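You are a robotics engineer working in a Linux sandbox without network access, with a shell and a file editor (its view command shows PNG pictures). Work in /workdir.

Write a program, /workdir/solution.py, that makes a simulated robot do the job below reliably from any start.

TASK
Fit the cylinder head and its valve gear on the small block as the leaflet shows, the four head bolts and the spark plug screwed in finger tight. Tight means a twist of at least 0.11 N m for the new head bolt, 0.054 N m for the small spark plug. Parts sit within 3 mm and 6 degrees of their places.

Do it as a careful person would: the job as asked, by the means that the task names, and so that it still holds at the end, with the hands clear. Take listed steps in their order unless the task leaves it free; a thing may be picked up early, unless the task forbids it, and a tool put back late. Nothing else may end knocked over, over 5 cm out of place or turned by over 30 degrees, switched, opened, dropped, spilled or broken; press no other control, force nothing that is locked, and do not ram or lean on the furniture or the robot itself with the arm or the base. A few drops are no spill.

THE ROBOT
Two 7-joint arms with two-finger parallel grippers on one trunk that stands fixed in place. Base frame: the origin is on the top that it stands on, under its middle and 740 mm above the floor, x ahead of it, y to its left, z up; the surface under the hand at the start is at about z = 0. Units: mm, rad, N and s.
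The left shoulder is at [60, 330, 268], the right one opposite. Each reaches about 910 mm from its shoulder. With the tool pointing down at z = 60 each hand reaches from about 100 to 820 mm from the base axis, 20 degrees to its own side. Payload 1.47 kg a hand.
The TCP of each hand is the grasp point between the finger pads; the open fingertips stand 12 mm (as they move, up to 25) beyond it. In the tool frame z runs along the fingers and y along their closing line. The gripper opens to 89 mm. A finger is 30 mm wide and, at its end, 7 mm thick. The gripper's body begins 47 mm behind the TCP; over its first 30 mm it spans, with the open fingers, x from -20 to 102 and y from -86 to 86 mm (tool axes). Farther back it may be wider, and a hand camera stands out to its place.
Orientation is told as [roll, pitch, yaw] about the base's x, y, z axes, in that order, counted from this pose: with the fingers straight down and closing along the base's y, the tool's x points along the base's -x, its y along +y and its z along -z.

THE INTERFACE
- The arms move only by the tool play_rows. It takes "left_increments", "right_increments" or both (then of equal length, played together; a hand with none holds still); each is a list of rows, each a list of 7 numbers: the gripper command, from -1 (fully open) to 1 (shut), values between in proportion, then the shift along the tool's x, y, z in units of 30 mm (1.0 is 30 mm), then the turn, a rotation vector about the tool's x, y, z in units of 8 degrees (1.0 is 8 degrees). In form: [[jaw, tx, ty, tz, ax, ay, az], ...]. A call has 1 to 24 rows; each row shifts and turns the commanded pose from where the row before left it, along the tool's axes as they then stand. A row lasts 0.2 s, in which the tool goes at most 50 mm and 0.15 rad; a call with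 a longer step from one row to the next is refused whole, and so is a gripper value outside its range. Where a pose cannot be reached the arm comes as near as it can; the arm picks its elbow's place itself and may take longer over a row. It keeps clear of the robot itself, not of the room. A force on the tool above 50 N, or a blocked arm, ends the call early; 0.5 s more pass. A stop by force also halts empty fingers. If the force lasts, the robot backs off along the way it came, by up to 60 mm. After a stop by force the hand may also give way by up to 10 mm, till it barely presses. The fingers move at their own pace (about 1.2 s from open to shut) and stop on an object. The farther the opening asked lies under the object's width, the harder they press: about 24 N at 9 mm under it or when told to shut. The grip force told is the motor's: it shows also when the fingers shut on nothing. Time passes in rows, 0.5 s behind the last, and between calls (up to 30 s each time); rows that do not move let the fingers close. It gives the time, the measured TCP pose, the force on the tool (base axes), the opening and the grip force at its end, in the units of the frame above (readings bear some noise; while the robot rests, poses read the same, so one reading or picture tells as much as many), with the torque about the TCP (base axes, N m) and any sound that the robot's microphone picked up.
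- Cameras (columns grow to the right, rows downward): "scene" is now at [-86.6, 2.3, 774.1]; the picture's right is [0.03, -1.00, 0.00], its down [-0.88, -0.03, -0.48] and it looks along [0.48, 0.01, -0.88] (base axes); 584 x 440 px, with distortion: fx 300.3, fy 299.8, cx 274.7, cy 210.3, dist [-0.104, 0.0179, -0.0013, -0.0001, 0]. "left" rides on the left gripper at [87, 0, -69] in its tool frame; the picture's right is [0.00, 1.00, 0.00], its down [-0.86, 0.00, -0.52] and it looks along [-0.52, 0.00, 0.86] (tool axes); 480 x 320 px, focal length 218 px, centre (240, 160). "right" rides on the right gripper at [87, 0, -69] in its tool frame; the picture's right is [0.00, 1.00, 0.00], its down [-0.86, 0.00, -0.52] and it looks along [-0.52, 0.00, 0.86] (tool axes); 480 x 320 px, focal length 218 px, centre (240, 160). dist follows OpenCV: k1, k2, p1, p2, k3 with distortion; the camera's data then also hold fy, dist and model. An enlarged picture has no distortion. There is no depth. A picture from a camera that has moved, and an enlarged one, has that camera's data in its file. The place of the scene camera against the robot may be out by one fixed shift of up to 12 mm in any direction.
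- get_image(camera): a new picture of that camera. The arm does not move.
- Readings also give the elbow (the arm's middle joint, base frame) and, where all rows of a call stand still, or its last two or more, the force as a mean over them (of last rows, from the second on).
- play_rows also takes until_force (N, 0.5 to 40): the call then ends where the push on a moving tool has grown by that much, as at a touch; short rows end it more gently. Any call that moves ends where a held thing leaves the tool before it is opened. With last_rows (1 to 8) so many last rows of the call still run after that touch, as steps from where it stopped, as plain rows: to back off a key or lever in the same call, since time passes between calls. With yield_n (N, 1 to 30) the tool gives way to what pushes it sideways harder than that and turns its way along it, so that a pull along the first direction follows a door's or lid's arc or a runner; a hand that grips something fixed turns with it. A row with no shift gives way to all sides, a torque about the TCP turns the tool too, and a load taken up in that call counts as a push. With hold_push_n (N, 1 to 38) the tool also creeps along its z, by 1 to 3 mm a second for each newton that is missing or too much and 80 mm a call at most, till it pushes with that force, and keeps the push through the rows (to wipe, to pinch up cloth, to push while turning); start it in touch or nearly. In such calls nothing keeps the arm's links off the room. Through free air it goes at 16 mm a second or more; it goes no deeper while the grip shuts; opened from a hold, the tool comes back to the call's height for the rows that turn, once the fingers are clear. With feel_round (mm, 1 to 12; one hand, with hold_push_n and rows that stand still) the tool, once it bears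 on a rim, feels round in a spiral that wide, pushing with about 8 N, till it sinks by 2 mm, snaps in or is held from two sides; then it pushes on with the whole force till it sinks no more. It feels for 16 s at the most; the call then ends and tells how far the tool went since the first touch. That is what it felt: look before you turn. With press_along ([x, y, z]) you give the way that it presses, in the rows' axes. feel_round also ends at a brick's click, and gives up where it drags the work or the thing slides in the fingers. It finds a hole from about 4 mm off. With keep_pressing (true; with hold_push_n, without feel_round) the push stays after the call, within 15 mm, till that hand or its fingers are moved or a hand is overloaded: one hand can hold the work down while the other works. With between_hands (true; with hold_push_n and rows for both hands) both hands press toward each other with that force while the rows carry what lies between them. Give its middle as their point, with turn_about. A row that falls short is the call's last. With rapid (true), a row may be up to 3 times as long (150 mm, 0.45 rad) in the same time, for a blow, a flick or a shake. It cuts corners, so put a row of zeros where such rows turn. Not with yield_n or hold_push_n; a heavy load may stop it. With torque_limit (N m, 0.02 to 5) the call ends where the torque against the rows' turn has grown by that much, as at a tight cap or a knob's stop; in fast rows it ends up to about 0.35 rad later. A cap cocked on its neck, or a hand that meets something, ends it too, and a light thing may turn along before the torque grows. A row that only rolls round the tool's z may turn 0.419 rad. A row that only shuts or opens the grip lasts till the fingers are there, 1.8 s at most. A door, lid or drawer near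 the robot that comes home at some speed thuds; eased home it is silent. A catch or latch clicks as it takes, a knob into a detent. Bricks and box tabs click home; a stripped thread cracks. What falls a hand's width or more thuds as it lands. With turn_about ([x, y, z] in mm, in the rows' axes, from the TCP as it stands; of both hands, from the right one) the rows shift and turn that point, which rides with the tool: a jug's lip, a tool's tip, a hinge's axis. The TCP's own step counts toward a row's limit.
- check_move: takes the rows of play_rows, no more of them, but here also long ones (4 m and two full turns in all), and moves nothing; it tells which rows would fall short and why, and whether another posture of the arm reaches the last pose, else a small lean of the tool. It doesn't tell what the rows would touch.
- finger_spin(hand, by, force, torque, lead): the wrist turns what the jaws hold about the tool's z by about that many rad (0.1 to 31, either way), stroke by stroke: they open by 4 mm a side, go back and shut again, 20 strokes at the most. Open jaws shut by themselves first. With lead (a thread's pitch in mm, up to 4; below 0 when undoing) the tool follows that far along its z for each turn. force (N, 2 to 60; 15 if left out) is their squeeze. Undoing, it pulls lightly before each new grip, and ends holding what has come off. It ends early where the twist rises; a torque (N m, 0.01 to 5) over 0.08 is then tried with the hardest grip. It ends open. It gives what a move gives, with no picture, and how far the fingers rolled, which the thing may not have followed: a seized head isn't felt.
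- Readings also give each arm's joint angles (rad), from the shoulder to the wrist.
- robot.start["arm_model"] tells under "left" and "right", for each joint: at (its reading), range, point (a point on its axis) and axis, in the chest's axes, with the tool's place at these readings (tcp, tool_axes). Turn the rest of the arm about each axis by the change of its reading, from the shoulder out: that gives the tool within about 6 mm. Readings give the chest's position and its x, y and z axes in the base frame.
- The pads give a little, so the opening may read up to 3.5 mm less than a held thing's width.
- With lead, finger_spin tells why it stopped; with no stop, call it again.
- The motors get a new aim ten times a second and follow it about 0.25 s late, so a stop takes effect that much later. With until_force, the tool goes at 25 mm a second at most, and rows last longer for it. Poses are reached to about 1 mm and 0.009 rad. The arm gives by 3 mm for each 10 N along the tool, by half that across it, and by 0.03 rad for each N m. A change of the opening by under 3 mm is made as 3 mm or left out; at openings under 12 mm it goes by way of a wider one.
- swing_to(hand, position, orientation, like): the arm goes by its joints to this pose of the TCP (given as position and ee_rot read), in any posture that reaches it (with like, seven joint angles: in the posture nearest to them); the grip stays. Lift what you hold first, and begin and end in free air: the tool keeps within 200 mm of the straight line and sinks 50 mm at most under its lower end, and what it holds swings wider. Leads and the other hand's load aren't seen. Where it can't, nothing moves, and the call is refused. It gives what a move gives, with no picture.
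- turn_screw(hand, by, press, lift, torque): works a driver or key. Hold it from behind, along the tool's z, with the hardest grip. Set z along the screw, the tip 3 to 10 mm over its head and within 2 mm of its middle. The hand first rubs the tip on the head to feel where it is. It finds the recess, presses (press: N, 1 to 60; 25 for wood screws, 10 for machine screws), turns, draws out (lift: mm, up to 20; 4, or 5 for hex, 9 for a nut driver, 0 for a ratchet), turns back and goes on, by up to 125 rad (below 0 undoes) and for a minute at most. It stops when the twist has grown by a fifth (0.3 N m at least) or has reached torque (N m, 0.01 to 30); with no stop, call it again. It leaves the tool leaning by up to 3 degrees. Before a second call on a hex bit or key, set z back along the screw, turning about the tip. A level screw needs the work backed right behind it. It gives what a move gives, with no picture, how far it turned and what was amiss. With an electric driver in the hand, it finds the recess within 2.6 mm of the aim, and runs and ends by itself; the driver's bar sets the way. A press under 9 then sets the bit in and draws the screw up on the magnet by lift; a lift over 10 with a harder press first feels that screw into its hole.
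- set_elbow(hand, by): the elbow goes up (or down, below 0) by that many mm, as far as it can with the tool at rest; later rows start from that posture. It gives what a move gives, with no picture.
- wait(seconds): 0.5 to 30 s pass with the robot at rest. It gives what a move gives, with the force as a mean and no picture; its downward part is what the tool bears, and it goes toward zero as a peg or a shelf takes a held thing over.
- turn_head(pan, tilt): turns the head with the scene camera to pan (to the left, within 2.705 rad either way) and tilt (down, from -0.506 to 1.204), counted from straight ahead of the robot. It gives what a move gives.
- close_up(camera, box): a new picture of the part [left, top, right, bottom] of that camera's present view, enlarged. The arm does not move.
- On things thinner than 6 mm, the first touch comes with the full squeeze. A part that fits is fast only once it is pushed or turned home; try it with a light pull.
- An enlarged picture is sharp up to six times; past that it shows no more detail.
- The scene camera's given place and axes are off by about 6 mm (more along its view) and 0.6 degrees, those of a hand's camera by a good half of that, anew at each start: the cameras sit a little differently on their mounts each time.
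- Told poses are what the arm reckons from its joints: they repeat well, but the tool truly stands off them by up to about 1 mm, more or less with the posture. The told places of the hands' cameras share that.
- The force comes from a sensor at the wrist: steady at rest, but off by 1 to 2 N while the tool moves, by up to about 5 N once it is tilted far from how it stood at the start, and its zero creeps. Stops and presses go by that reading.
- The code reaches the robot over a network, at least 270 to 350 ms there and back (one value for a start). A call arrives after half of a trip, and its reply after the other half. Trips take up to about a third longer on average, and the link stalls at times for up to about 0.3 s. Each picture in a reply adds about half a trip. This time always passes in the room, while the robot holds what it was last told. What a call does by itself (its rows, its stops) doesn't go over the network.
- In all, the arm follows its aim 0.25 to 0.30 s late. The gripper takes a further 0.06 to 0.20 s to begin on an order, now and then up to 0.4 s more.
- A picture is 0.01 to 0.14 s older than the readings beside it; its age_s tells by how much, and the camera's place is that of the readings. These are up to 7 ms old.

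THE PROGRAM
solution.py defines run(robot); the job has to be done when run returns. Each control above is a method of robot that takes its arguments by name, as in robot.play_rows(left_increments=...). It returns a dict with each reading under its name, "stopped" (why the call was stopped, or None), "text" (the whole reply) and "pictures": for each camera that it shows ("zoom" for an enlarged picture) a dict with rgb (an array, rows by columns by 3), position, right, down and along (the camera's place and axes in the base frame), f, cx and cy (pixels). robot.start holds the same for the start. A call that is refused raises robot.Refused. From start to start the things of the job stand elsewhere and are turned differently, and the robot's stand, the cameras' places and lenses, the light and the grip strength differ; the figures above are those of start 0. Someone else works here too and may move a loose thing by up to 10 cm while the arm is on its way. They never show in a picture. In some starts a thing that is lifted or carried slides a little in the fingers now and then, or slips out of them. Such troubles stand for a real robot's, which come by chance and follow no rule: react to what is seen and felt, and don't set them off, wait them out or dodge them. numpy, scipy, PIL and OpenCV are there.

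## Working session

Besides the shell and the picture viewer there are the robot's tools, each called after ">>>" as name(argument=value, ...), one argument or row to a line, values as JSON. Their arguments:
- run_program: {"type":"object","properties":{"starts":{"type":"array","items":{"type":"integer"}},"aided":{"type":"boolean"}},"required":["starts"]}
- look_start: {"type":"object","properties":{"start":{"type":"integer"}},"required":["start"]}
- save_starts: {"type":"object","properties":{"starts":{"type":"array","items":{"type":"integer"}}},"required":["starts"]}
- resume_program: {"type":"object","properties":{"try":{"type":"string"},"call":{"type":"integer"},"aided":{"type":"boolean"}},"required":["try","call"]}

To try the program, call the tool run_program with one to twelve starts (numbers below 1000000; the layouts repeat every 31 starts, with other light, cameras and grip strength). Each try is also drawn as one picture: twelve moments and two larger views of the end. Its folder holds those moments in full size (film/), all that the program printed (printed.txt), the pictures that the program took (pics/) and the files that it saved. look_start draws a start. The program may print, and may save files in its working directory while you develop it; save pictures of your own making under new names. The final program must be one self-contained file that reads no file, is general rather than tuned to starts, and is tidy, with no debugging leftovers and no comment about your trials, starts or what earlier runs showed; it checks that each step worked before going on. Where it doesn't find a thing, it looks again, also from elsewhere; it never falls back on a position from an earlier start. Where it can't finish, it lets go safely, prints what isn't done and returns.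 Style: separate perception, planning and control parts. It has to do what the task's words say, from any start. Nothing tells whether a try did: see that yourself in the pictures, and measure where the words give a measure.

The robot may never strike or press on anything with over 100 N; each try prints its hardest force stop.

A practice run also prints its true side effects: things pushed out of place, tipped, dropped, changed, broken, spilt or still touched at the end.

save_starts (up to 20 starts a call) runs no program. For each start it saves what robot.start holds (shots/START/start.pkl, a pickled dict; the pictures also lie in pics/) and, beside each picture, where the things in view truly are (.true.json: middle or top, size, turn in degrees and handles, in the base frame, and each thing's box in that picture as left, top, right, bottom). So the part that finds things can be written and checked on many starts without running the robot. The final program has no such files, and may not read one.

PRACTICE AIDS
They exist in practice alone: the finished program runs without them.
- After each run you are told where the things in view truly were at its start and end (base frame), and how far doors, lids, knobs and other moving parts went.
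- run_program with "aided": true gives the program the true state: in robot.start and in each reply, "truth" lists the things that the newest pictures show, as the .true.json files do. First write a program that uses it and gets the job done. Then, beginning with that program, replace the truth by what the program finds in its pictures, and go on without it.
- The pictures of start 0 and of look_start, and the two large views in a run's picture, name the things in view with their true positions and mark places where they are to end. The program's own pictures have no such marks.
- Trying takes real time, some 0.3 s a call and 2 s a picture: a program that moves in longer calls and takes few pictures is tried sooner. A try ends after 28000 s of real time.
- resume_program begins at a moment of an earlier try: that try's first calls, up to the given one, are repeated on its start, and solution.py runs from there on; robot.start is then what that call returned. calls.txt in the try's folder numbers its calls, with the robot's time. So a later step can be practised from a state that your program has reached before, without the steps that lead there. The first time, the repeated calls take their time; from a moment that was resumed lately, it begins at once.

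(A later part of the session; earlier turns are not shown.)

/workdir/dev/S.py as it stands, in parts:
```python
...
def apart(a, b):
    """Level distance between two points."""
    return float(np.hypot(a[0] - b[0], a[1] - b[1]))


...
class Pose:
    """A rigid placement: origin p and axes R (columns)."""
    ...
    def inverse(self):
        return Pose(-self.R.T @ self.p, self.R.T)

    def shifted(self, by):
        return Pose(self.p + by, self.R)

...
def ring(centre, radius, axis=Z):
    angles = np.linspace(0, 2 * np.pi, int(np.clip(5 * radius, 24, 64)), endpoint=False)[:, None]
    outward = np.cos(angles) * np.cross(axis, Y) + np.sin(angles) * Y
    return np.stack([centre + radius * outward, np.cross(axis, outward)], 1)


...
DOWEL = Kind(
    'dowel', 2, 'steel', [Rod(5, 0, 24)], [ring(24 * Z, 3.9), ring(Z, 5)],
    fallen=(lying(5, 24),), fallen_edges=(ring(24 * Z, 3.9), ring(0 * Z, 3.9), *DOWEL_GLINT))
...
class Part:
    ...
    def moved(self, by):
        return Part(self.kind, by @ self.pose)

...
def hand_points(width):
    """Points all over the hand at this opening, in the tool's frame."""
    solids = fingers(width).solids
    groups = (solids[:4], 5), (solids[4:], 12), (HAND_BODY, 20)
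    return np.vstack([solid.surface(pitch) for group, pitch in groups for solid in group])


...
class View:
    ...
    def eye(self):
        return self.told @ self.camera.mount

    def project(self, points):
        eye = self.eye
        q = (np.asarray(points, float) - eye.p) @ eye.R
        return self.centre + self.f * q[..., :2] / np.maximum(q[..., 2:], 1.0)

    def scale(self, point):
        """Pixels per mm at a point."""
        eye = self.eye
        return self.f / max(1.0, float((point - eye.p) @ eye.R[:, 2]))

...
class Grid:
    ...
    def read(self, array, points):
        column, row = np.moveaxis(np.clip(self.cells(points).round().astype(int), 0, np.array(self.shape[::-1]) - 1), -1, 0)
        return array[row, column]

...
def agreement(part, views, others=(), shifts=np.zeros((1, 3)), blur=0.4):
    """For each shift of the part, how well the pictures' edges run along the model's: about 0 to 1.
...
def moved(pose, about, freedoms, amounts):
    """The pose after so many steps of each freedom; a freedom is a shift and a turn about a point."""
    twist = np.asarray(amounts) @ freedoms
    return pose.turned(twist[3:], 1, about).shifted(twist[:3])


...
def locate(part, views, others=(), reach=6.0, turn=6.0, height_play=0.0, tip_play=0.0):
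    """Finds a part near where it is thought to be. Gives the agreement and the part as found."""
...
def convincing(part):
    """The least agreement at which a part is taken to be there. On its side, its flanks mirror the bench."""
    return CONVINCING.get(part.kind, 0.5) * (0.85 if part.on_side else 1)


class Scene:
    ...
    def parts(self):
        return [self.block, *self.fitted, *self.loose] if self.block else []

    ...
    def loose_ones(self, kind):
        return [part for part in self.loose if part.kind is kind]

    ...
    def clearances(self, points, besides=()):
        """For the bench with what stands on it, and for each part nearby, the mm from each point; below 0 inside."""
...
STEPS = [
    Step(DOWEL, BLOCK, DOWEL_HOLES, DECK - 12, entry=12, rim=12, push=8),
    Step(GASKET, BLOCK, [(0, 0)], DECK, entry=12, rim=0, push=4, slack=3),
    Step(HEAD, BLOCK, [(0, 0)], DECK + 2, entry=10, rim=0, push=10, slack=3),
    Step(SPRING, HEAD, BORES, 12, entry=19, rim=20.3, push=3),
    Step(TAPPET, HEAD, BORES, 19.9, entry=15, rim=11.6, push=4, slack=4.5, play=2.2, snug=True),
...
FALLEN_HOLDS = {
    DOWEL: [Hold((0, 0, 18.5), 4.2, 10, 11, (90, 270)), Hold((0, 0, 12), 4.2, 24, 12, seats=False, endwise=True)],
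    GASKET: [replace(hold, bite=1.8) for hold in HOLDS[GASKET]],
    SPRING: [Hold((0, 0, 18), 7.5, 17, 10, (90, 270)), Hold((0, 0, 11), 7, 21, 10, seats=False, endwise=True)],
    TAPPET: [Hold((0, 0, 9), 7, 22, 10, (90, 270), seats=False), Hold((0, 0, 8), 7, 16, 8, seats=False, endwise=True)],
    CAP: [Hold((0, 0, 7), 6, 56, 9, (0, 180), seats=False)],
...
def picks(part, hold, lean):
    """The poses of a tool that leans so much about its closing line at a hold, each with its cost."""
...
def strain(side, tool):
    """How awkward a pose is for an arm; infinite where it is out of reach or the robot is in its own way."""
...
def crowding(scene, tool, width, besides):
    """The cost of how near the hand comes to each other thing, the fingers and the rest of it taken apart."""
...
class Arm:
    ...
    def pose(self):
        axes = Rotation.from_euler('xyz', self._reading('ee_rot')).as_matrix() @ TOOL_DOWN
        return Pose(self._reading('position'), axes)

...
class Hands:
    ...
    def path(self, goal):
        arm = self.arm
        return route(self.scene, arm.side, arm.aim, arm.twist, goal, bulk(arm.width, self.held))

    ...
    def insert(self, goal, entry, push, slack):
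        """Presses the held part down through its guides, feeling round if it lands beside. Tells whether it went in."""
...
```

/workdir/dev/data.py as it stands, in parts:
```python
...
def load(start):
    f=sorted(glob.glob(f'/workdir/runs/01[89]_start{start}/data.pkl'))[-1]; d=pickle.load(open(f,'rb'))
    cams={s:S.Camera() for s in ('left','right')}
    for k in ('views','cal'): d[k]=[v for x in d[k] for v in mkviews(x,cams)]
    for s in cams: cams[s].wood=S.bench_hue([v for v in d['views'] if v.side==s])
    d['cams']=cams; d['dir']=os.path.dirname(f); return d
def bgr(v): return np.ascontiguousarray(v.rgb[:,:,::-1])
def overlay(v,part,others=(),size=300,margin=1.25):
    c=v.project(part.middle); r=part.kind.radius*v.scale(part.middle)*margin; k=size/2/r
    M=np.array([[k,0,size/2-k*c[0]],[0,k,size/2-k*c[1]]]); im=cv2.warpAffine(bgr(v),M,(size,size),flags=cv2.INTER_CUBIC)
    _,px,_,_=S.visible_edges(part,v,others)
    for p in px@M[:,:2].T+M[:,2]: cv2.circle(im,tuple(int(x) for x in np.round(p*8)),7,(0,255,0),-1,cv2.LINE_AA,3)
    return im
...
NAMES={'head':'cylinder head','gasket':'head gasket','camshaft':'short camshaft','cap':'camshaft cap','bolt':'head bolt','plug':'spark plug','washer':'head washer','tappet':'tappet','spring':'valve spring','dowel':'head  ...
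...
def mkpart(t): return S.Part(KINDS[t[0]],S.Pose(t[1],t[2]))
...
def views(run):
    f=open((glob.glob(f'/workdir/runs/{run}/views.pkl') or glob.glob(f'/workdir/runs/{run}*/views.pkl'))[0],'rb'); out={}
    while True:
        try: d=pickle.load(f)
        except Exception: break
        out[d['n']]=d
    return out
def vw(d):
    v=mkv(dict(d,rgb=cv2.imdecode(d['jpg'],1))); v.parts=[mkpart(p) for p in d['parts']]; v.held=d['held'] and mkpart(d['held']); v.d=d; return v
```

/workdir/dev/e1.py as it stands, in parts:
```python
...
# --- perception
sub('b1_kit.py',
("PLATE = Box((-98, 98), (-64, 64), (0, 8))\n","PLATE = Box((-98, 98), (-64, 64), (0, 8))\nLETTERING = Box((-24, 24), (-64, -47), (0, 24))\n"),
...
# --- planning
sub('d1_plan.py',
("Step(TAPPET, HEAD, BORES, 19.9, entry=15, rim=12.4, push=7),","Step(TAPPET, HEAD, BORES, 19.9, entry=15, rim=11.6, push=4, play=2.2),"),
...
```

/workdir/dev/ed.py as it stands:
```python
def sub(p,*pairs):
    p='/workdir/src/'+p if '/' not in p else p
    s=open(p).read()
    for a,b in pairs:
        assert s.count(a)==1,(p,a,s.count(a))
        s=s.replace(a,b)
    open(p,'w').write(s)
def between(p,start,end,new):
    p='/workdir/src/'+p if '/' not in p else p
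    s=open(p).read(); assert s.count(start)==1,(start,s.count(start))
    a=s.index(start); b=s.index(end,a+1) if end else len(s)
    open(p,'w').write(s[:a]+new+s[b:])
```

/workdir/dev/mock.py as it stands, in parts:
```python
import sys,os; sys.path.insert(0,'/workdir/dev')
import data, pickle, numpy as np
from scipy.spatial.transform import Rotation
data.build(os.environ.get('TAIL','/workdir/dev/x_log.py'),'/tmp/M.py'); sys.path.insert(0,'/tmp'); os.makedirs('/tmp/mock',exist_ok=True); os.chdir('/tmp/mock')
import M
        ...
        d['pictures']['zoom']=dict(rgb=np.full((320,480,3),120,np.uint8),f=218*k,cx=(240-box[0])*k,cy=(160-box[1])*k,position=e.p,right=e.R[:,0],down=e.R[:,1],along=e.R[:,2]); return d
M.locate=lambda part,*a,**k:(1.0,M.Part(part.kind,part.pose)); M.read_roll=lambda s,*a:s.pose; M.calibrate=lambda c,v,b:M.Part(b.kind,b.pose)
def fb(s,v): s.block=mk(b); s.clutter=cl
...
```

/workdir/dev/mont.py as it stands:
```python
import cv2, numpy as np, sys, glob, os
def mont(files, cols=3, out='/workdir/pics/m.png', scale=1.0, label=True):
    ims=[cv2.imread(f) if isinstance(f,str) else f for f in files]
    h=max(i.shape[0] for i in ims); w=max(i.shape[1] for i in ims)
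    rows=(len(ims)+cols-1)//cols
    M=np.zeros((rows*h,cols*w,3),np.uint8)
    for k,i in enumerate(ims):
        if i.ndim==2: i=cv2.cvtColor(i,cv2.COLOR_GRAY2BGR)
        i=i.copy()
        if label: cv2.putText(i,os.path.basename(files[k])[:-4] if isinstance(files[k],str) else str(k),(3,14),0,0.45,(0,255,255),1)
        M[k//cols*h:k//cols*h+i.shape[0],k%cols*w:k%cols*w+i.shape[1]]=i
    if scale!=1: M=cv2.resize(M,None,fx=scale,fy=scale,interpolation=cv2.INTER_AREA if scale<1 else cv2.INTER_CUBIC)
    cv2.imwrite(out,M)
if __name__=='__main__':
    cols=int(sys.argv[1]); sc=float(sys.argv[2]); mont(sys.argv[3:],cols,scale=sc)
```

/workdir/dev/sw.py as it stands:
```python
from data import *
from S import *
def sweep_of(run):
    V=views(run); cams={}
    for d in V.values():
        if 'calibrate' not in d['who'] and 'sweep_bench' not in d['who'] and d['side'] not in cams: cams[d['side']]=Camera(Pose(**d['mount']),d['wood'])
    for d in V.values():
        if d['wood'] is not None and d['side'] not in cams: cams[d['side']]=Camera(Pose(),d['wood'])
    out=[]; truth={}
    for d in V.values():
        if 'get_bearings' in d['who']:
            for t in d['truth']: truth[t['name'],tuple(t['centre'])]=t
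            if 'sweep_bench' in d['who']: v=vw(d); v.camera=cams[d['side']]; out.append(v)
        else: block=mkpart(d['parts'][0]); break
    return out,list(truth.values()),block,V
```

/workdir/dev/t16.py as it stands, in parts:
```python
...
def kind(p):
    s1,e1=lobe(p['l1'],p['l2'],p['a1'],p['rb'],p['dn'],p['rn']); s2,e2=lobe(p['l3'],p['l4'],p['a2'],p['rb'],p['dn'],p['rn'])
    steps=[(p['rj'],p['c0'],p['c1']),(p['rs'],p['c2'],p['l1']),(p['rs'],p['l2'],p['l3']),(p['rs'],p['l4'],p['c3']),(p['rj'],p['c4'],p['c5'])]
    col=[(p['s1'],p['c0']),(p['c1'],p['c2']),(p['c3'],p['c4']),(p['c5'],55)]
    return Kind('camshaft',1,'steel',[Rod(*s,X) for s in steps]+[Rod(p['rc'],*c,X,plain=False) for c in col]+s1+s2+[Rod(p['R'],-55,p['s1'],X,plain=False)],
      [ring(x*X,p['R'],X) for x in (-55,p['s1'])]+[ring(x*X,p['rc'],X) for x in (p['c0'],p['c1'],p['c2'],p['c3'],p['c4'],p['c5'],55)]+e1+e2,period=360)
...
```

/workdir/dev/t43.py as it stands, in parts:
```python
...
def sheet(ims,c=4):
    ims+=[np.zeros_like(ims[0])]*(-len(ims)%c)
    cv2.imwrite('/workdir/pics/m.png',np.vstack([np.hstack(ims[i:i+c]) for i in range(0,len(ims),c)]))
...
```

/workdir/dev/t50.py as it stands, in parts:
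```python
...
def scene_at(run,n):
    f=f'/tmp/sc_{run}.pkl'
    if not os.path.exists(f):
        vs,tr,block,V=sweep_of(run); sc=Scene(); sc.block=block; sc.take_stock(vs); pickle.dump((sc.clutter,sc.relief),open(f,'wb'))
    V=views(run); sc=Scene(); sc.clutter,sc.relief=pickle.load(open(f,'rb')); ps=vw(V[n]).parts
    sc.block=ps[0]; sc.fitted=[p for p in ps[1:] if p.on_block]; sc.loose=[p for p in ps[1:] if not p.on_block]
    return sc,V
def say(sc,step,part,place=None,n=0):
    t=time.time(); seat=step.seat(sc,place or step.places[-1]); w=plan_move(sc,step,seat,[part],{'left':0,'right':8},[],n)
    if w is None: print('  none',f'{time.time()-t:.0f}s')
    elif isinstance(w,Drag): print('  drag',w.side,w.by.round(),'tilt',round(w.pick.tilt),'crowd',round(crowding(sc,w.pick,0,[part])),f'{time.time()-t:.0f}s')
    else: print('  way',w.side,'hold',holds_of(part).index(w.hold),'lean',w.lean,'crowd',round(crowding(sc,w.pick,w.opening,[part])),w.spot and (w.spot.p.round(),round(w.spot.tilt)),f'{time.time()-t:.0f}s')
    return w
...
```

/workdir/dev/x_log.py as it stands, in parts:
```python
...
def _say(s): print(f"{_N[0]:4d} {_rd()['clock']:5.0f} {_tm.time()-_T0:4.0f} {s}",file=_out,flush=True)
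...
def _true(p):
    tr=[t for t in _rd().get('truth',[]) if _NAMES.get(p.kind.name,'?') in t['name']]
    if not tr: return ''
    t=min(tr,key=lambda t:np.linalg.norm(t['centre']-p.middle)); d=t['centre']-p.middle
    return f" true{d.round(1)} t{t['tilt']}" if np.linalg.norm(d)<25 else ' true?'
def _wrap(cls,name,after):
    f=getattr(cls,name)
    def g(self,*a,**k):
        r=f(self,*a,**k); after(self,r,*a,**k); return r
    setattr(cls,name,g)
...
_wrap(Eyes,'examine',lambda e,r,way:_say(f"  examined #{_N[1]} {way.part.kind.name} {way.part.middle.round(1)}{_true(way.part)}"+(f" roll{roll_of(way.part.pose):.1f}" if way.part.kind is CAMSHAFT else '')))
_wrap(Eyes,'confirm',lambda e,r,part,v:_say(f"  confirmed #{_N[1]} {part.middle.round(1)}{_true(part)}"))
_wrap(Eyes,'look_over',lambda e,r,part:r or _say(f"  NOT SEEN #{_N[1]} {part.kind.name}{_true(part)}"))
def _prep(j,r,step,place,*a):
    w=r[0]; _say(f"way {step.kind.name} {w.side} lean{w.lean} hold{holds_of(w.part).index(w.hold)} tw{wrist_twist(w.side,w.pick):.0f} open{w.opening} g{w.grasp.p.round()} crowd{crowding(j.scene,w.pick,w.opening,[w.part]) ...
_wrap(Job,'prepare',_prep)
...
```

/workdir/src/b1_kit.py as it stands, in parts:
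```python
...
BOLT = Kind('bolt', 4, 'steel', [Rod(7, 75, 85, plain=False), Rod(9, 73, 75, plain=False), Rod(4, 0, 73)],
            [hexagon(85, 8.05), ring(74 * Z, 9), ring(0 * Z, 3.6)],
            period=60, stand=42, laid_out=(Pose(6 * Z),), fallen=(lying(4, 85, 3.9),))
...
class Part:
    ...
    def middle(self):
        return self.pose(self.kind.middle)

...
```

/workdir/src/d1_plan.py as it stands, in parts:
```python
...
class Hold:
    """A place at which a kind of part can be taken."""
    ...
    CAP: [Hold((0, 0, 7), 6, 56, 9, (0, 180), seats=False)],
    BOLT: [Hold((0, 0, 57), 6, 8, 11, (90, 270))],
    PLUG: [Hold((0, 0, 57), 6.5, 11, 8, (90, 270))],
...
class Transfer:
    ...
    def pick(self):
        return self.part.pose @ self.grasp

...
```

```bash
cd /workdir; python3 - <<'E'
import sys; sys.path.insert(0,'/workdir/dev')
from ed import *
sub('b1_kit.py',)if 0 else None
sub('d1_plan.py',("    BOLT: [Hold((0, 0, 57), 6, 8, 11, (90, 270))],","    BOLT: [Hold((0, 0, 57), 6, 8, 11, (90, 270)), Hold((0, 0, 80), 1, 14, 10, (90, 270), cost=60, seats=False)],"))
s=open('dev/x_log.py').read()
s=s.replace("""    w=r[0]; _say(f"way""","""    w=r[0]
    if isinstance(w,Drag): return _say(f"DRAG {step.kind.name} {w.side} from{w.part.middle.round()} by{w.by.round()} tilt{w.pick.tilt:.0f}")
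    _say(f"way""")
s=s.replace("""_wrap(Eyes,'confirm'""","""_wrap(Eyes,'study_fallen',lambda e,r,part,v:_say(f"  studied #{_N[1]} {r} {part.middle.round(1)} tilt{part.pose.tilt:.0f}{_true(part)}"))
_wrap(Eyes,'notice_height',lambda e,r,part,v:r and _say(f"  HIGH #{_N[1]} {part.middle.round(1)}{_true(part)}"))
_wrap(Eyes,'confirm'""")
open('dev/x_log.py','w').write(s)
s=open('dev/mock.py').read()
s=s.replace("M.read_roll=","M.locate_fallen=M.locate; M.read_roll=")
open('dev/mock.py','w').write(s)
E
ls /tmp/scene*.pkl; time python3 dev/mock.py 1; tail -3 /tmp/mock/log.txt; grep -n "#7[0-9] \|#8[0-9] " runs/032_start50/log.txt | head -20; grep -n -i "dowel" runs/032_start40/log.txt | head -40
```

```text
/tmp/scene0.pkl
/tmp/scene1.pkl
/tmp/scene18.pkl
/tmp/scene2.pkl
/tmp/scene3.pkl
 744   479   30    finger_spin r [] at[308. -20. 168.] STOP=the twist at the wrist rose to the torque asked for | 
 744   479   30   screwed (True, np.float64(7.5))
 747   484   30 END []
10: 154   213  492    truth #72 [((264, -34, 12), 0), ((304, -353, 5), 90)] believed [(array([264., -34.,  12.]), np.float64(1.0)), (array([393., -41.,  13.]), np.float64(0.0))]
11: 158   226  501   examined #73 dowel [263.9 -34.4  12. ] true[0.1 0.4 0. ] t0
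13: 163   231  506   confirmed #74 [263.9 -34.4  12. ] true[0.1 0.4 0. ] t0
14: 166   236  509   gripped #75 dowel [263.8 -34.8  12. ] w10.1 F[ 0.2 -0.3 -0.2] true[0.2 0.8 0. ] t0
15: 168   238  510   lifted #76 dowel [263.3 -35.   42.5] w10.1 F[ 0.2  0.  -0.4] true[ 0.7  1.  -0.5] t0
16: 170   243  513   entry #77 dowel [369.8  74.2 110. ] w10.1 F[ 0.2 -0.4 -0.4] true[0.2 0.8 0. ] t0
18: 179   254  522   placed #80 dowel off[-5.4  3.1  9.9] roll0.0 true[-2.4 -5.  -9.9] t0 AGAIN
19: 183   267  574   examined #81 dowel [371.2  77.   89.9] true[-1.2 -2.  -9.9] t0
21: 188   279  624   confirmed #82 [373.9  79.5  91.1] true[ -3.9  -4.5 -11.1] t0
3: 123   179  417   examined #61 dowel [319.3 -94.8  12. ] true[-0.3 -0.2  0. ] t0
4: 125   179  420 way dowel left lean0 hold0 tw14 open22 g[ 0.  0. 39.] crowd0 seat tilt0
6: 131   189  424   gripped #63 dowel [319.1 -95.   12. ] w10.0 F[ 0.  -0.2  0.3] true[-0.1  0.   0. ] t0
7: 133   191  426   lifted #64 dowel [318.5 -95.   42.2] w10.0 F[ 0.1 -0.4  0.3] true[-0.5  0.  -0.2] t0
8: 135   196  429 FORCED dowel at [321. 175. 128.] tilt0
9: 135   196  429 SETBACK the dowel slipped out of the fingers
11: 157   225  480 SEEK dowel [321. 175. 128.] False [array([  80., -144.,   12.])]
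13: 162   234  486   placed #78 dowel off[-1.1  4.   0. ] roll0.0 true? AGAIN
14: 166   251  550   examined #79 dowel [324.9 173.6  80. ] true?
15: 168   251  618 way dowel left lean0 hold0 tw0 open22 g[ 0.  0. 39.] crowd14 SPOT[520. 480.   0.]
16: 171   267  620 SETBACK the dowel has moved
17: 175   282  700   examined #81 dowel [324.8 173.2  80. ] true?
18: 177   282  780 way dowel left lean0 hold0 tw0 open22 g[ 0.  0. 39.] crowd14 SPOT[520. 480.   0.]
20: 185   307  785 SETBACK the fingers missed the dowel
21: 198   316  823 SEEK dowel [325. 173.  80.] True [array([  80., -144.,   12.]), array([227., 203.,  13.])]
23: 204   339  830   examined #91 dowel [  79.7 -143.8   12. ] true[ 0.3 -0.2  0. ] t0
24: 206   339  832 way dowel right lean0 hold0 tw6 open22 g[ 0.  6. 39.] crowd0 seat tilt0
26: 216   354  838   gripped #93 dowel [  80.2 -143.7   12. ] w10.0 F[-0.1  0.   0.1] true[-0.2 -0.3 -0. ] t0
27: 218   356  839   lifted #94 dowel [  80.3 -144.    42.5] w10.0 F[-0.1  0.  -0.2] true[-0.3  0.  -0.5] t0
28: 220   362  841   entry #95 dowel [321.  174.8 110.7] w10.0 F[-0.4 -0.1  0.1] true[-0.  -0.8  0.3] t1
30: 230   374  848   placed #98 dowel off[0.1 0.3 0. ] roll0.0 true[-0.  -0.2  0. ] t0 ok
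31: 233   387  853 SETBACK no way to take the dowel
32: 368   495 1057 SURVEY missing [('dowel', 1)]
34: 452   611 1267 SURVEY missing [('dowel', 1)]
36: 596   762 1536 SURVEY missing [('dowel', 1)]
38: 680   879 1754 SURVEY missing [('dowel', 1)]
40: 689   913 1798 DEFEAT no dowel is in sight
41: 689   913 1798 GIVEN UP dowel [((489, 137, 12), 31), ((320, 175, 80), 0)]
real	0m30.892s
user	0m30.834s
sys	0m0.156s
```

```bash
cd /workdir; cat dev/t43.py; cat > /tmp/t.py <<'E'
import sys; sys.path.insert(0,'/workdir/dev')
from t50 import *
sc,V=scene_at('032_start38',417); part=sc.loose_ones(BOLT)[-1]; step=STEPS[8]
print(part.middle, part.pose.tilt)
for i in range(4):
    w=say(sc,step,part,n=i)
    if w is None: break
    if isinstance(w,Drag): part.pose=part.pose.shifted(w.by)
    elif w.spot: part.pose=w.spot
    else: break
E
python3 /tmp/t.py
```

```text
from data import *
from S import *
def crops(run,pos,first,r=70,n=3,size=330):
    V=views(run); ims=[]
    for k,d in V.items():
        if k<first: continue
        v=vw(d); pos=np.array(pos,float)
        if v.shows(pos,25):
            c=v.project(pos); kk=size/2/(r*v.scale(pos))
            M=np.array([[kk,0,size/2-kk*c[0]],[0,kk,size/2-kk*c[1]]]); im=cv2.warpAffine(bgr(v),M,(size,size),flags=cv2.INTER_CUBIC)
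            cv2.putText(im,f"{run[9:]} #{k} {d['who'][1]} {v.scale(pos):.1f}",(2,12),0,.45,(0,255,255),1); ims.append(im)
            if len(ims)==n: break
    return ims+[np.zeros((size,size,3),np.uint8)]*(n-len(ims))
def sheet(ims,c=4):
    ims+=[np.zeros_like(ims[0])]*(-len(ims)%c)
    cv2.imwrite('/workdir/pics/m.png',np.vstack([np.hstack(ims[i:i+c]) for i in range(0,len(ims),c)]))
if __name__=='__main__':
    ims=[]
    for a in (('032_start39',(450,-180,2),308),('032_start38',(358,220,7),409),('032_start47',(428,-150,11),157),('032_start18',(488,-202,8),1469),('032_start34',(477,-49,5),66),('032_start47',(475,284,21),1087),('032_start45',(197,47,31),478),('032_start43',(339,85,92),110)): ims+=crops(*a,n=2,r=90)
    sheet(ims)
[358.55 219.16   8.21] 86.1
  none 0s
```

```bash
cd /workdir; cat > /tmp/t.py <<'E'
import sys; sys.path.insert(0,'/workdir/dev')
from t50 import *
from t43 import sheet
sc,V=scene_at('032_start38',417); part=sc.loose_ones(BOLT)[-1]; step=STEPS[8]
print(part.pose.p, part.pose.R[:,2], sc.block.pose.p, sc.block.pose.inverse()(part.pose([[0,0,0],[0,0,80]])))
for hold in FALLEN_HOLDS[BOLT]:
  for lean in (0,12,-12):
    for c,t in picks(part,hold,lean):
        print(hold.point,lean,round(c),[round(strain(s,t)) if np.isfinite(strain(s,t)) else 'inf' for s in ('left','right')],[crowding(sc,t,hold.width+k,[]) for k in (7,12)],[r.min().round(1) for r in sc.clearances(t(hand_points(hold.width+7)))])
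V=views('032_start50'); ims=[]
for n in (78,79,80):
    v=vw(V[n]); d=[p for p in v.parts if p.kind is DOWEL and p.on_block][0]; print(n,V[n]['who'],d.pose.p,v.eye.p)
    ims.append(overlay(v,d,[p for p in v.parts if p is not d],330,2.5))
    t=Part(DOWEL,Pose((370,75,68))); ims.append(overlay(v,t,[p for p in v.parts if p is not d],330,2.5))
V=views('032_start40')
for n in (76,78):
    v=vw(V[n]); d=[p for p in v.parts if p.kind is DOWEL and p.on_block][0]; print(n,V[n]['who'],d.pose.p,v.eye.p)
    ims.append(overlay(v,d,[p for p in v.parts if p is not d],330,2.5))
sheet(ims)
E
python3 /tmp/t.py
```

```text
[355.58 261.46   5.34] [ 0.07 -1.    0.07] [285.12 229.3    0.  ] [[-32.15  70.46   5.34]
 [ 47.47  76.06  10.78]]
(0, 0, 57) 0 0 [0, 11] [inf, inf] [np.float64(4.0), np.float64(-20.1), np.float64(20.4), np.float64(2.5), np.float64(-9.0), np.float64(14.4), np.float64(9.6), np.float64(10.5), np.float64(7.0), np.float64(12.6), np.float64(11.2), np.float64(-0.3), np.float64(14.0), np.float64(0.6), np.float64(0.6)]
(0, 0, 57) 0 2 [1, 12] [inf, inf] [np.float64(4.0), np.float64(-20.5), np.float64(17.6), np.float64(2.5), np.float64(-9.0), np.float64(13.2), np.float64(8.9), np.float64(9.5), np.float64(6.3), np.float64(12.2), np.float64(10.8), np.float64(-0.3), np.float64(11.8), np.float64(0.3), np.float64(3.5)]
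(0, 0, 57) 0 8 [1, 12] [inf, inf] [np.float64(4.0), np.float64(-20.9), np.float64(16.2), np.float64(2.5), np.float64(-9.0), np.float64(12.6), np.float64(9.4), np.float64(8.6), np.float64(6.7), np.float64(11.9), np.float64(9.3), np.float64(-0.3), np.float64(9.3), np.float64(0.3), np.float64(3.5)]
(0, 0, 57) 0 8 [0, 10] [inf, inf] [np.float64(4.0), np.float64(-19.4), np.float64(28.4), np.float64(2.5), np.float64(-9.0), np.float64(20.0), np.float64(10.0), np.float64(16.0), np.float64(7.3), np.float64(14.8), np.float64(16.9), np.float64(-0.3), np.float64(20.9), np.float64(0.3), np.float64(-0.2)]
(0, 0, 57) 0 2 [0, 11] [inf, inf] [np.float64(4.0), np.float64(-19.7), np.float64(24.1), np.float64(2.5), np.float64(-9.0), np.float64(16.7), np.float64(9.0), np.float64(12.8), np.float64(6.3), np.float64(13.8), np.float64(13.2), np.float64(-0.3), np.float64(17.1), np.float64(0.3), np.float64(0.2)]
(0, 0, 57) 0 0 [2, 0] [inf, inf] [np.float64(4.0), np.float64(-20.1), np.float64(5.4), np.float64(2.5), np.float64(-9.0), np.float64(14.4), np.float64(9.6), np.float64(10.5), np.float64(7.0), np.float64(12.6), np.float64(16.0), np.float64(-0.3), np.float64(20.3), np.float64(0.6), np.float64(0.6)]
(0, 0, 57) 0 2 [2, 0] [inf, inf] [np.float64(4.0), np.float64(-19.7), np.float64(7.0), np.float64(2.5), np.float64(-9.0), np.float64(16.7), np.float64(9.0), np.float64(12.8), np.float64(6.3), np.float64(13.8), np.float64(16.4), np.float64(-0.3), np.float64(21.5), np.float64(0.3), np.float64(0.2)]
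(0, 0, 57) 0 8 [2, 0] [inf, inf] [np.float64(4.0), np.float64(-19.4), np.float64(6.8), np.float64(2.5), np.float64(-9.0), np.float64(20.0), np.float64(10.0), np.float64(16.0), np.float64(7.3), np.float64(14.8), np.float64(16.3), np.float64(-0.3), np.float64(22.0), np.float64(0.3), np.float64(-0.2)]
(0, 0, 57) 0 8 [2, 0] [inf, inf] [np.float64(4.0), np.float64(-20.9), np.float64(7.4), np.float64(2.5), np.float64(-9.0), np.float64(12.6), np.float64(9.4), np.float64(8.6), np.float64(6.7), np.float64(11.9), np.float64(9.3), np.float64(-0.3), np.float64(9.3), np.float64(0.3), np.float64(3.5)]
(0, 0, 57) 0 2 [2, 0] [inf, inf] [np.float64(4.0), np.float64(-20.5), np.float64(6.4), np.float64(2.5), np.float64(-9.0), np.float64(13.2), np.float64(8.9), np.float64(9.5), np.float64(6.3), np.float64(12.2), np.float64(14.8), np.float64(-0.3), np.float64(14.8), np.float64(0.3), np.float64(3.5)]
(0, 0, 57) 12 4 [1, 12] [inf, inf] [np.float64(4.0), np.float64(-20.9), np.float64(5.4), np.float64(-0.3), np.float64(-9.7), np.float64(8.0), np.float64(9.3), np.float64(4.3), np.float64(6.6), np.float64(12.2), np.float64(-6.1), np.float64(-3.4), np.float64(5.0), np.float64(4.5), np.float64(29.4), np.float64(1.3)]
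(0, 0, 57) 12 9 [1, 12] [inf, inf] [np.float64(4.0), np.float64(-21.2), np.float64(7.2), np.float64(-0.3), np.float64(-9.7), np.float64(7.6), np.float64(8.9), np.float64(4.2), np.float64(6.4), np.float64(8.5), np.float64(-4.5), np.float64(-3.0), np.float64(5.0), np.float64(4.6), np.float64(29.8), np.float64(3.5)]
(0, 0, 57) 12 20 [1, 12] [inf, inf] [np.float64(4.0), np.float64(-21.6), np.float64(2.8), np.float64(-0.3), np.float64(-9.7), np.float64(7.8), np.float64(9.2), np.float64(4.1), np.float64(6.5), np.float64(3.6), np.float64(-0.3), np.float64(2.3), np.float64(4.0), np.float64(7.2), np.float64(3.5)]
(0, 0, 57) 12 8 [0, 11] [inf, inf] [np.float64(4.0), np.float64(-20.1), np.float64(6.4), np.float64(-0.3), np.float64(-9.7), np.float64(13.2), np.float64(9.2), np.float64(9.3), np.float64(6.9), np.float64(11.3), np.float64(3.1), np.float64(-1.1), np.float64(5.0), np.float64(2.6), np.float64(0.5)]
(0, 0, 57) 12 4 [0, 11] [inf, inf] [np.float64(4.0), np.float64(-20.5), np.float64(5.4), np.float64(-0.3), np.float64(-9.7), np.float64(10.0), np.float64(8.9), np.float64(6.1), np.float64(6.3), np.float64(11.6), np.float64(-2.3), np.float64(-3.0), np.float64(5.0), np.float64(4.5), np.float64(29.8), np.float64(0.6)]
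(0, 0, 57) 12 4 [2, 0] [inf, inf] [np.float64(4.0), np.float64(-18.6), np.float64(16.7), np.float64(0.0), np.float64(-8.0), np.float64(26.1), np.float64(13.9), np.float64(22.2), np.float64(11.6), np.float64(15.1), np.float64(16.5), np.float64(-1.8), np.float64(17.0), np.float64(0.7), np.float64(-0.6)]
(0, 0, 57) 12 9 [2, 0] [inf, inf] [np.float64(4.0), np.float64(-18.5), np.float64(17.7), np.float64(0.0), np.float64(-8.0), np.float64(30.0), np.float64(14.6), np.float64(26.6), np.float64(11.9), np.float64(15.2), np.float64(16.0), np.float64(-1.8), np.float64(17.8), np.float64(0.7), np.float64(-0.9)]
(0, 0, 57) 12 20 [2, 0] [inf, inf] [np.float64(4.0), np.float64(-18.5), np.float64(19.8), np.float64(0.0), np.float64(-8.0), np.float64(16.0), np.float64(30.0), np.float64(13.2), np.float64(15.0), np.float64(16.0), np.float64(-1.8), np.float64(17.2), np.float64(3.3), np.float64(-0.5)]
(0, 0, 57) 12 8 [2, 0] [inf, inf] [np.float64(4.0), np.float64(-19.3), np.float64(14.9), np.float64(-0.3), np.float64(-8.2), np.float64(18.5), np.float64(9.4), np.float64(14.6), np.float64(6.9), np.float64(14.4), np.float64(16.0), np.float64(-0.2), np.float64(16.9), np.float64(0.3), np.float64(3.5)]
(0, 0, 57) 12 4 [2, 0] [inf, inf] [np.float64(4.0), np.float64(-18.9), np.float64(16.7), np.float64(-0.3), np.float64(-8.0), np.float64(22.1), np.float64(11.3), np.float64(18.2), np.float64(8.7), np.float64(14.6), np.float64(16.1), np.float64(0.4), np.float64(16.4), np.float64(0.7), np.float64(3.5)]
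(0, 0, 57) -12 4 [0, 11] [inf, inf] [np.float64(4.0), np.float64(-18.6), np.float64(0.0), np.float64(-8.0), np.float64(26.1), np.float64(13.9), np.float64(22.2), np.float64(11.6), np.float64(15.1), np.float64(28.2), np.float64(-1.8), np.float64(0.7), np.float64(30.0), np.float64(-0.6)]
(0, 0, 57) -12 4 [0, 11] [inf, inf] [np.float64(4.0), np.float64(-18.9), np.float64(-0.3), np.float64(-8.0), np.float64(22.1), np.float64(11.3), np.float64(18.2), np.float64(8.7), np.float64(14.6), np.float64(23.6), np.float64(0.4), np.float64(29.3), np.float64(0.7), np.float64(30.0), np.float64(3.5)]
(0, 0, 57) -12 8 [1, 12] [inf, inf] [np.float64(4.0), np.float64(-19.3), np.float64(-0.3), np.float64(-8.2), np.float64(18.5), np.float64(9.4), np.float64(14.6), np.float64(6.9), np.float64(14.4), np.float64(19.4), np.float64(-0.2), np.float64(24.9), np.float64(0.3), np.float64(30.0), np.float64(3.5)]
(0, 0, 57) -12 20 [0, 10] [inf, inf] [np.float64(4.0), np.float64(-18.5), np.float64(0.0), np.float64(-8.0), np.float64(16.0), np.float64(30.0), np.float64(13.2), np.float64(15.0), np.float64(-1.8), np.float64(3.3), np.float64(30.0), np.float64(-0.5)]
(0, 0, 57) -12 9 [0, 10] [inf, inf] [np.float64(4.0), np.float64(-18.5), np.float64(0.0), np.float64(-8.0), np.float64(30.0), np.float64(14.6), np.float64(26.6), np.float64(11.9), np.float64(15.2), np.float64(30.0), np.float64(-1.8), np.float64(0.7), np.float64(30.0), np.float64(-0.9)]
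(0, 0, 57) -12 4 [2, 0] [inf, inf] [np.float64(4.0), np.float64(-20.9), np.float64(5.4), np.float64(-0.3), np.float64(-9.7), np.float64(8.0), np.float64(9.3), np.float64(4.3), np.float64(6.6), np.float64(12.2), np.float64(-6.1), np.float64(-3.4), np.float64(5.0), np.float64(4.5), np.float64(29.4), np.float64(1.3)]
(0, 0, 57) -12 4 [2, 0] [inf, inf] [np.float64(4.0), np.float64(-20.5), np.float64(7.4), np.float64(-0.3), np.float64(-9.7), np.float64(10.0), np.float64(8.9), np.float64(6.1), np.float64(6.3), np.float64(11.6), np.float64(-2.3), np.float64(-3.0), np.float64(5.0), np.float64(4.5), np.float64(29.8), np.float64(0.6)]
(0, 0, 57) -12 8 [2, 0] [inf, inf] [np.float64(4.0), np.float64(-20.1), np.float64(6.4), np.float64(-0.3), np.float64(-9.7), np.float64(13.2), np.float64(9.2), np.float64(9.3), np.float64(6.9), np.float64(11.3), np.float64(3.1), np.float64(-1.1), np.float64(5.0), np.float64(2.6), np.float64(0.5)]
(0, 0, 57) -12 20 [2, 0] [inf, inf] [np.float64(4.0), np.float64(-21.6), np.float64(2.8), np.float64(-0.3), np.float64(-9.7), np.float64(7.8), np.float64(9.2), np.float64(4.1), np.float64(6.5), np.float64(3.6), np.float64(-0.3), np.float64(2.3), np.float64(4.0), np.float64(7.2), np.float64(3.5)]
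(0, 0, 57) -12 9 [2, 0] [inf, inf] [np.float64(4.0), np.float64(-21.2), np.float64(6.1), np.float64(-0.3), np.float64(-9.7), np.float64(7.6), np.float64(8.9), np.float64(4.2), np.float64(6.4), np.float64(8.5), np.float64(-4.5), np.float64(-3.0), np.float64(5.0), np.float64(4.6), np.float64(29.8), np.float64(3.5)]
(0, 0, 80) 0 0 [0, 9] [inf, inf] [np.float64(10.8), np.float64(-17.2), np.float64(-1.0), np.float64(-9.2), np.float64(28.9), np.float64(14.5), np.float64(25.0), np.float64(11.8), np.float64(13.2), np.float64(27.1), np.float64(-2.1), np.float64(3.5), np.float64(1.5)]
(0, 0, 80) 0 2 [0, 10] [inf, inf] [np.float64(10.8), np.float64(-17.2), np.float64(-1.0), np.float64(-9.2), np.float64(24.9), np.float64(11.1), np.float64(21.0), np.float64(8.2), np.float64(12.7), np.float64(22.6), np.float64(-1.9), np.float64(26.0), np.float64(3.5), np.float64(1.5)]
(0, 0, 80) 0 6 [0, 10] [inf, inf] [np.float64(10.8), np.float64(-17.2), np.float64(-1.0), np.float64(-9.2), np.float64(21.3), np.float64(8.1), np.float64(17.3), np.float64(5.3), np.float64(13.2), np.float64(18.4), np.float64(-3.3), np.float64(22.0), np.float64(3.5), np.float64(1.5)]
(0, 0, 80) 0 6 [0, 9] [inf, inf] [np.float64(10.8), np.float64(-17.2), np.float64(-1.0), np.float64(-9.2), np.float64(17.0), np.float64(14.2), np.float64(14.0), np.float64(30.0), np.float64(-3.2), np.float64(3.5), np.float64(30.0), np.float64(1.5)]
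(0, 0, 80) 0 2 [0, 9] [inf, inf] [np.float64(10.8), np.float64(-17.2), np.float64(-1.0), np.float64(-9.2), np.float64(30.0), np.float64(15.3), np.float64(29.2), np.float64(12.5), np.float64(14.0), np.float64(30.0), np.float64(-3.5), np.float64(3.5), np.float64(1.5)]
(0, 0, 80) 0 0 [2, 0] [inf, inf] [np.float64(10.8), np.float64(-17.2), np.float64(7.6), np.float64(-1.0), np.float64(-9.2), np.float64(28.9), np.float64(14.5), np.float64(25.0), np.float64(11.8), np.float64(13.2), np.float64(16.4), np.float64(-2.1), np.float64(17.8), np.float64(3.5), np.float64(1.5)]
(0, 0, 80) 0 2 [2, 0] [inf, inf] [np.float64(10.8), np.float64(-17.2), np.float64(7.4), np.float64(-1.0), np.float64(-9.2), np.float64(30.0), np.float64(15.3), np.float64(29.2), np.float64(12.5), np.float64(14.0), np.float64(16.3), np.float64(-3.5), np.float64(18.4), np.float64(3.5), np.float64(1.5)]
(0, 0, 80) 0 6 [2, 0] [inf, inf] [np.float64(10.8), np.float64(-17.2), np.float64(6.0), np.float64(-1.0), np.float64(-9.2), np.float64(17.0), np.float64(14.2), np.float64(14.0), np.float64(15.9), np.float64(-3.2), np.float64(18.6), np.float64(3.5), np.float64(1.5)]
(0, 0, 80) 0 6 [2, 0] [inf, inf] [np.float64(10.8), np.float64(-17.2), np.float64(6.6), np.float64(-1.0), np.float64(-9.2), np.float64(21.3), np.float64(8.1), np.float64(17.3), np.float64(5.3), np.float64(13.2), np.float64(16.0), np.float64(-3.3), np.float64(18.9), np.float64(3.5), np.float64(1.5)]
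(0, 0, 80) 0 2 [2, 0] [inf, inf] [np.float64(10.8), np.float64(-17.2), np.float64(6.1), np.float64(-1.0), np.float64(-9.2), np.float64(24.9), np.float64(11.1), np.float64(21.0), np.float64(8.2), np.float64(12.7), np.float64(16.1), np.float64(-1.9), np.float64(18.2), np.float64(3.5), np.float64(1.5)]
(0, 0, 80) 12 22 [0, 9] [inf, inf] [np.float64(10.8), np.float64(-18.8), np.float64(27.4), np.float64(-0.5), np.float64(-9.4), np.float64(20.3), np.float64(7.6), np.float64(15.7), np.float64(4.8), np.float64(12.0), np.float64(13.4), np.float64(-3.6), np.float64(15.2), np.float64(3.6), np.float64(1.5)]
(0, 0, 80) 12 22 [2, 0] [inf, inf] [np.float64(10.8), np.float64(-14.1), np.float64(26.5), np.float64(0.6), np.float64(-7.3), np.float64(16.9), np.float64(14.1), np.float64(11.8), np.float64(16.2), np.float64(-0.1), np.float64(17.0), np.float64(1.7), np.float64(1.6)]
(0, 0, 80) -12 22 [0, 10] [inf, inf] [np.float64(10.8), np.float64(-14.1), np.float64(0.6), np.float64(-7.3), np.float64(16.9), np.float64(14.1), np.float64(11.8), np.float64(-0.1), np.float64(1.7), np.float64(30.0), np.float64(1.6)]
(0, 0, 80) -12 22 [2, 0] [inf, inf] [np.float64(10.8), np.float64(-18.8), np.float64(5.4), np.float64(-0.5), np.float64(-9.4), np.float64(20.3), np.float64(7.6), np.float64(15.7), np.float64(4.8), np.float64(12.0), np.float64(18.3), np.float64(-3.6), np.float64(24.6), np.float64(3.6), np.float64(1.5)]
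78 ['look_over', 'inspect', 'seat', 'fill'] [370.1  74.7  68. ] [410.11 143.66 209.67]
79 ['look_at', 'look_over', 'inspect', 'seat'] [370.1  74.7  68. ] [392.12 112.96 287.97]
80 ['look_over', 'inspect', 'seat', 'fill'] [370.1  74.7  68. ] [392.11 113.06 288.06]
76 ['look_over', 'inspect', 'recover', 'fill'] [320.94 175.2   68.  ] [354.23 168.66 273.93]
78 ['look_over', 'inspect', 'recover', 'fill'] [320.94 175.2   68.  ] [356.93 196.05 284.04]
```

View /workdir/pics/m.png

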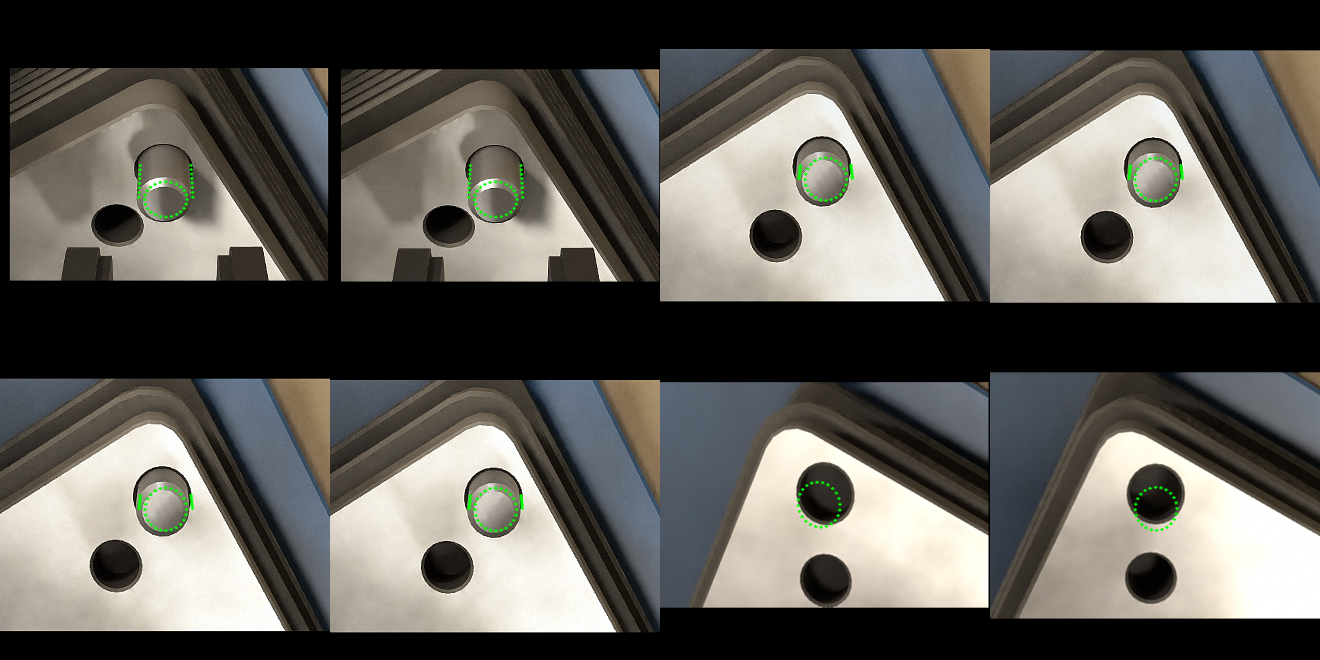

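```bash
cd /workdir; sed -n 18,34p runs/032_start50/log.txt | cut -c1-200; ls -d runs/*/views.pkl | sed 's/runs.//; s/.views.pkl//' | tr '\n' ' '; cat > dev/t51.py <<'E'
from data import *
from S import *
import pickle
def cases():
    f='/tmp/nh.pkl'
    if os.path.exists(f): return pickle.load(open(f,'rb'))
    out=[]
    for p in sorted(glob.glob('/workdir/runs/03*/views.pkl')):
        run=p.split('/')[-2]; V=views(run)
        for n,d in V.items():
            if d['who'][:3]==['look_over','inspect','seat'] and n+2 in V and V[n+1]['who'][:2]==['look_at','look_over']:
                c=V[n+2] if V[n+2]['who'][0]=='look_over' else V[n+1]
                # the part inspected: last fitted
                ps=[mkpart(x) for x in d['parts']]; k=max(i for i,q in enumerate(ps) if q.on_block and all(r.on_block for r in ps[1:i+1]))
                out.append((run,n,k,d,c))
    pickle.dump(out,open(f,'wb')); return out
if __name__=='__main__':
    C=cases(); print(len(C))
    for run,n,k,a,c in C[int(sys.argv[1])::2]:
        va,vc=vw(a),vw(c); part=vc.parts[k]; others=[p for p in vc.parts if p is not part]
        if part.kind.name not in sys.argv[2].split(','): continue
        tr=[t for t in c['truth'] if NAMES[part.kind.name] in t['name']]
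        t=min(tr,key=lambda t:np.linalg.norm(t['centre']-part.middle)) if tr else None
        s1,p1=locate(part,[vc],others,4,6)
        if s1<convincing(part): s1,p1=locate(part,[vc],others,14,6)
        s,seen=locate(p1,[va,vc],others,2,height_play=10,tip_play=4*bool(part.period)); s0=agreement(p1,[va,vc],others)[0]
        dz=seen.middle[2]-p1.middle[2]; off=(p1.middle-t['centre']) if t else np.zeros(3)
        if dz>2 or np.linalg.norm(off)>1.5 or s1<convincing(part)+.08: print(run,n,part.kind.name,f's1 {s1:.2f} s0 {s0:.2f} s {s:.2f} dz {dz:.1f}',off.round(1))
E
python3 -c "
import sys; sys.path.insert(0,'dev')
import t51; print(len(t51.cases()))"; for i in 0 1; do (cd dev; python3 t51.py $i dowel,tappet,cap,gasket,head > /tmp/o$i.txt) & done; wait; cat /tmp/o0.txt /tmp/o1.txt
```

```text
 179   254  522   placed #80 dowel off[-5.4  3.1  9.9] roll0.0 true[-2.4 -5.  -9.9] t0 AGAIN
 183   267  574   examined #81 dowel [371.2  77.   89.9] true[-1.2 -2.  -9.9] t0
 185   267  621 way dowel right lean0 hold0 tw-8 open22 g[-5.  1. 39.] crowd0 SPOT[160. 100.   0.]
 188   279  624   confirmed #82 [373.9  79.5  91.1] true[ -3.9  -4.5 -11.1] t0
 193   288  627 SETBACK the fingers missed the dowel
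 215   318  736 WORK #93 [((370, 75, 80), 0)] believed [(array([393., -41.,  13.]), np.float64(0.0))]
 215   318  736 SEEK dowel [374.  79.  91.] False [array([393., -41.,  13.])]
 215   318  736    truth #93 [((370, 75, 80), 0)] believed [(array([393., -41.,  13.]), np.float64(0.0))]
 218   334  744 SETBACK no way to take the dowel
 353   441  896 SURVEY missing [('dowel', 1)]
 374   510 1145 SEEK dowel [ 304. -353.    5.] False []
 374   510 1145    truth #190 [((370, 75, 80), 0), ((304, -353, 5), 90)] believed []
 374   510 1145 SETBACK the dowel is not where it was
 449   585 1294 SURVEY missing [('dowel', 1)]
 465   634 1548 SEEK dowel [ 304. -352.    5.] True [array([ 432., -273.,    5.])]
 465   634 1549    truth #247 [((370, 75, 80), 0), ((304, -353, 5), 90)] believed [(array([ 432., -273.,    5.]), np.float64(0.0))]
 465   634 1549 SETBACK the dowel is not where it was
022_start1 022_start2 022_start3 022_start4 022_start5 022_start6 022_start7 022_start9 024_start0 024_start1 024_start10 024_start11 024_start12 024_start13 024_start14 024_start17 024_start18 024_start6 024_start7 024_start8 026_start1 026_start10 026_start14 026_start15 026_start16 026_start18 026_start19 026_start20 026_start3 026_start7 026_start8 026_start9 030_start10 030_start18 030_start19 030_start2 030_start20 030_start3 030_start37 030_start4 030_start42 030_start44 030_start5 030_start7 031_start10 031_start2 031_start3 032_start18 032_start33 032_start34 032_start36 032_start38 032_start39 032_start40 032_start43 032_start45 032_start46 032_start47 032_start50 104
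104
030_start5 65 dowel s1 0.70 s0 0.58 s 0.63 dz 1.3 [-1.8  0.4  0. ]
032_start38 78 dowel s1 0.51 s0 0.53 s 0.55 dz 0.2 [ 0.8 -0.5  0. ]
032_start38 186 tappet s1 0.99 s0 0.74 s 0.75 dz 1.3 [-0.1 -1.5  0.1]
104
030_start3 74 dowel s1 0.98 s0 0.44 s 0.70 dz 2.1 [0.1 0.2 0. ]
030_start5 73 dowel s1 0.46 s0 0.51 s 0.50 dz 0.5 [0.4 0.1 0. ]
032_start36 179 dowel s1 0.58 s0 0.44 s 0.51 dz 0.3 [ 0.7  1.6 -0. ]
032_start38 88 gasket s1 0.96 s0 0.94 s 0.94 dz 0.4 [-0.2 -1.5  0. ]
032_start39 106 gasket s1 0.93 s0 0.91 s 0.94 dz 0.6 [1.4 0.8 0. ]
032_start39 157 tappet s1 0.99 s0 0.76 s 0.69 dz 2.4 [-0.5  1.2  0.1]
032_start50 78 dowel s1 0.57 s0 0.43 s 0.51 dz 10.2 [-0.8  0.   0. ]
```

```bash
cd /workdir/dev; cat > t52.py <<'E'
from t51 import *
from t43 import sheet
C=[c for c in cases() if mkpart(c[4]['parts'][c[2]]).kind is DOWEL]; print(len(C))
W=[(run,n,k,vw(a),vw(c),c['truth']) for run,n,k,a,c in C]
ims=[]
for run,n,k,va,vc,tr in W:
    if (run,n) in (('030_start5',65),('032_start38',78),('030_start3',74),('030_start5',73),('032_start36',179),('032_start50',78)):
        p=vc.parts[k]
        for v in (va,vc):
            c=v.project(p.pose([0,0,20])); r=13*v.scale(p.middle); kk=165/r
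            ims.append(cv2.warpAffine(bgr(v),np.array([[kk,0,165-kk*c[0]],[0,kk,165-kk*c[1]]]),(330,330),flags=cv2.INTER_CUBIC))
sheet(ims)
models={'now':[ring(24*Z,3.9),ring(Z,5)],'outer':[ring(24*Z,3.9),ring(22.9*Z,5),ring(Z,5)],'only':[ring(22.9*Z,5),ring(Z,5)]}
for name,m in models.items():
    DOWEL.edges=np.vstack(m); rows=[]
    for run,n,k,va,vc,tr in W:
        part=vc.parts[k]; others=[p for p in vc.parts if p is not part]
        t=min([t for t in tr if 'dowel' in t['name']],key=lambda t:np.linalg.norm(t['centre']-part.middle))
        s1,p1=locate(part,[vc],others,4,6)
        s,seen=locate(p1,[va,vc],others,2,height_play=10); s0=agreement(p1,[va,vc],others)[0]
        hi=max(locate(p1.moved(Pose(d)),[va,vc],others,6,height_play=0)[0] for d in (6*Z,12*Z))
        hole=Part(DOWEL,Pose(vc.parts[0].pose([38,20,68]) if apart(part.pose.p,vc.parts[0].pose([-45,35,0]))>99 else vc.parts[0].pose([-38,20,68]) if apart(part.pose.p,vc.parts[0].pose([-45,35,0]))<9 else vc.parts[0].pose([38,-20,68])))
        g=locate(hole,[vc],vc.parts,4,6)[0]
        rows.append((s1,s0,s-s0,seen.middle[2]-p1.middle[2],hi-s0,apart(p1.middle,t['centre']),g))
    rows=np.array(rows); print(name,'s1 s0 gain dz hi-s0 err ghost'); print(np.percentile(rows,[0,10,50,90,100],axis=0).round(2))
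E
python3 t52.py
```

```text
44Traceback (most recent call last):
  File "/workdir/dev/t52.py", line 18, in <module>
    t=min([t for t in tr if 'dowel' in t['name']],key=lambda t:np.linalg.norm(t['centre']-part.middle))
ValueError: min() iterable argument is empty
```

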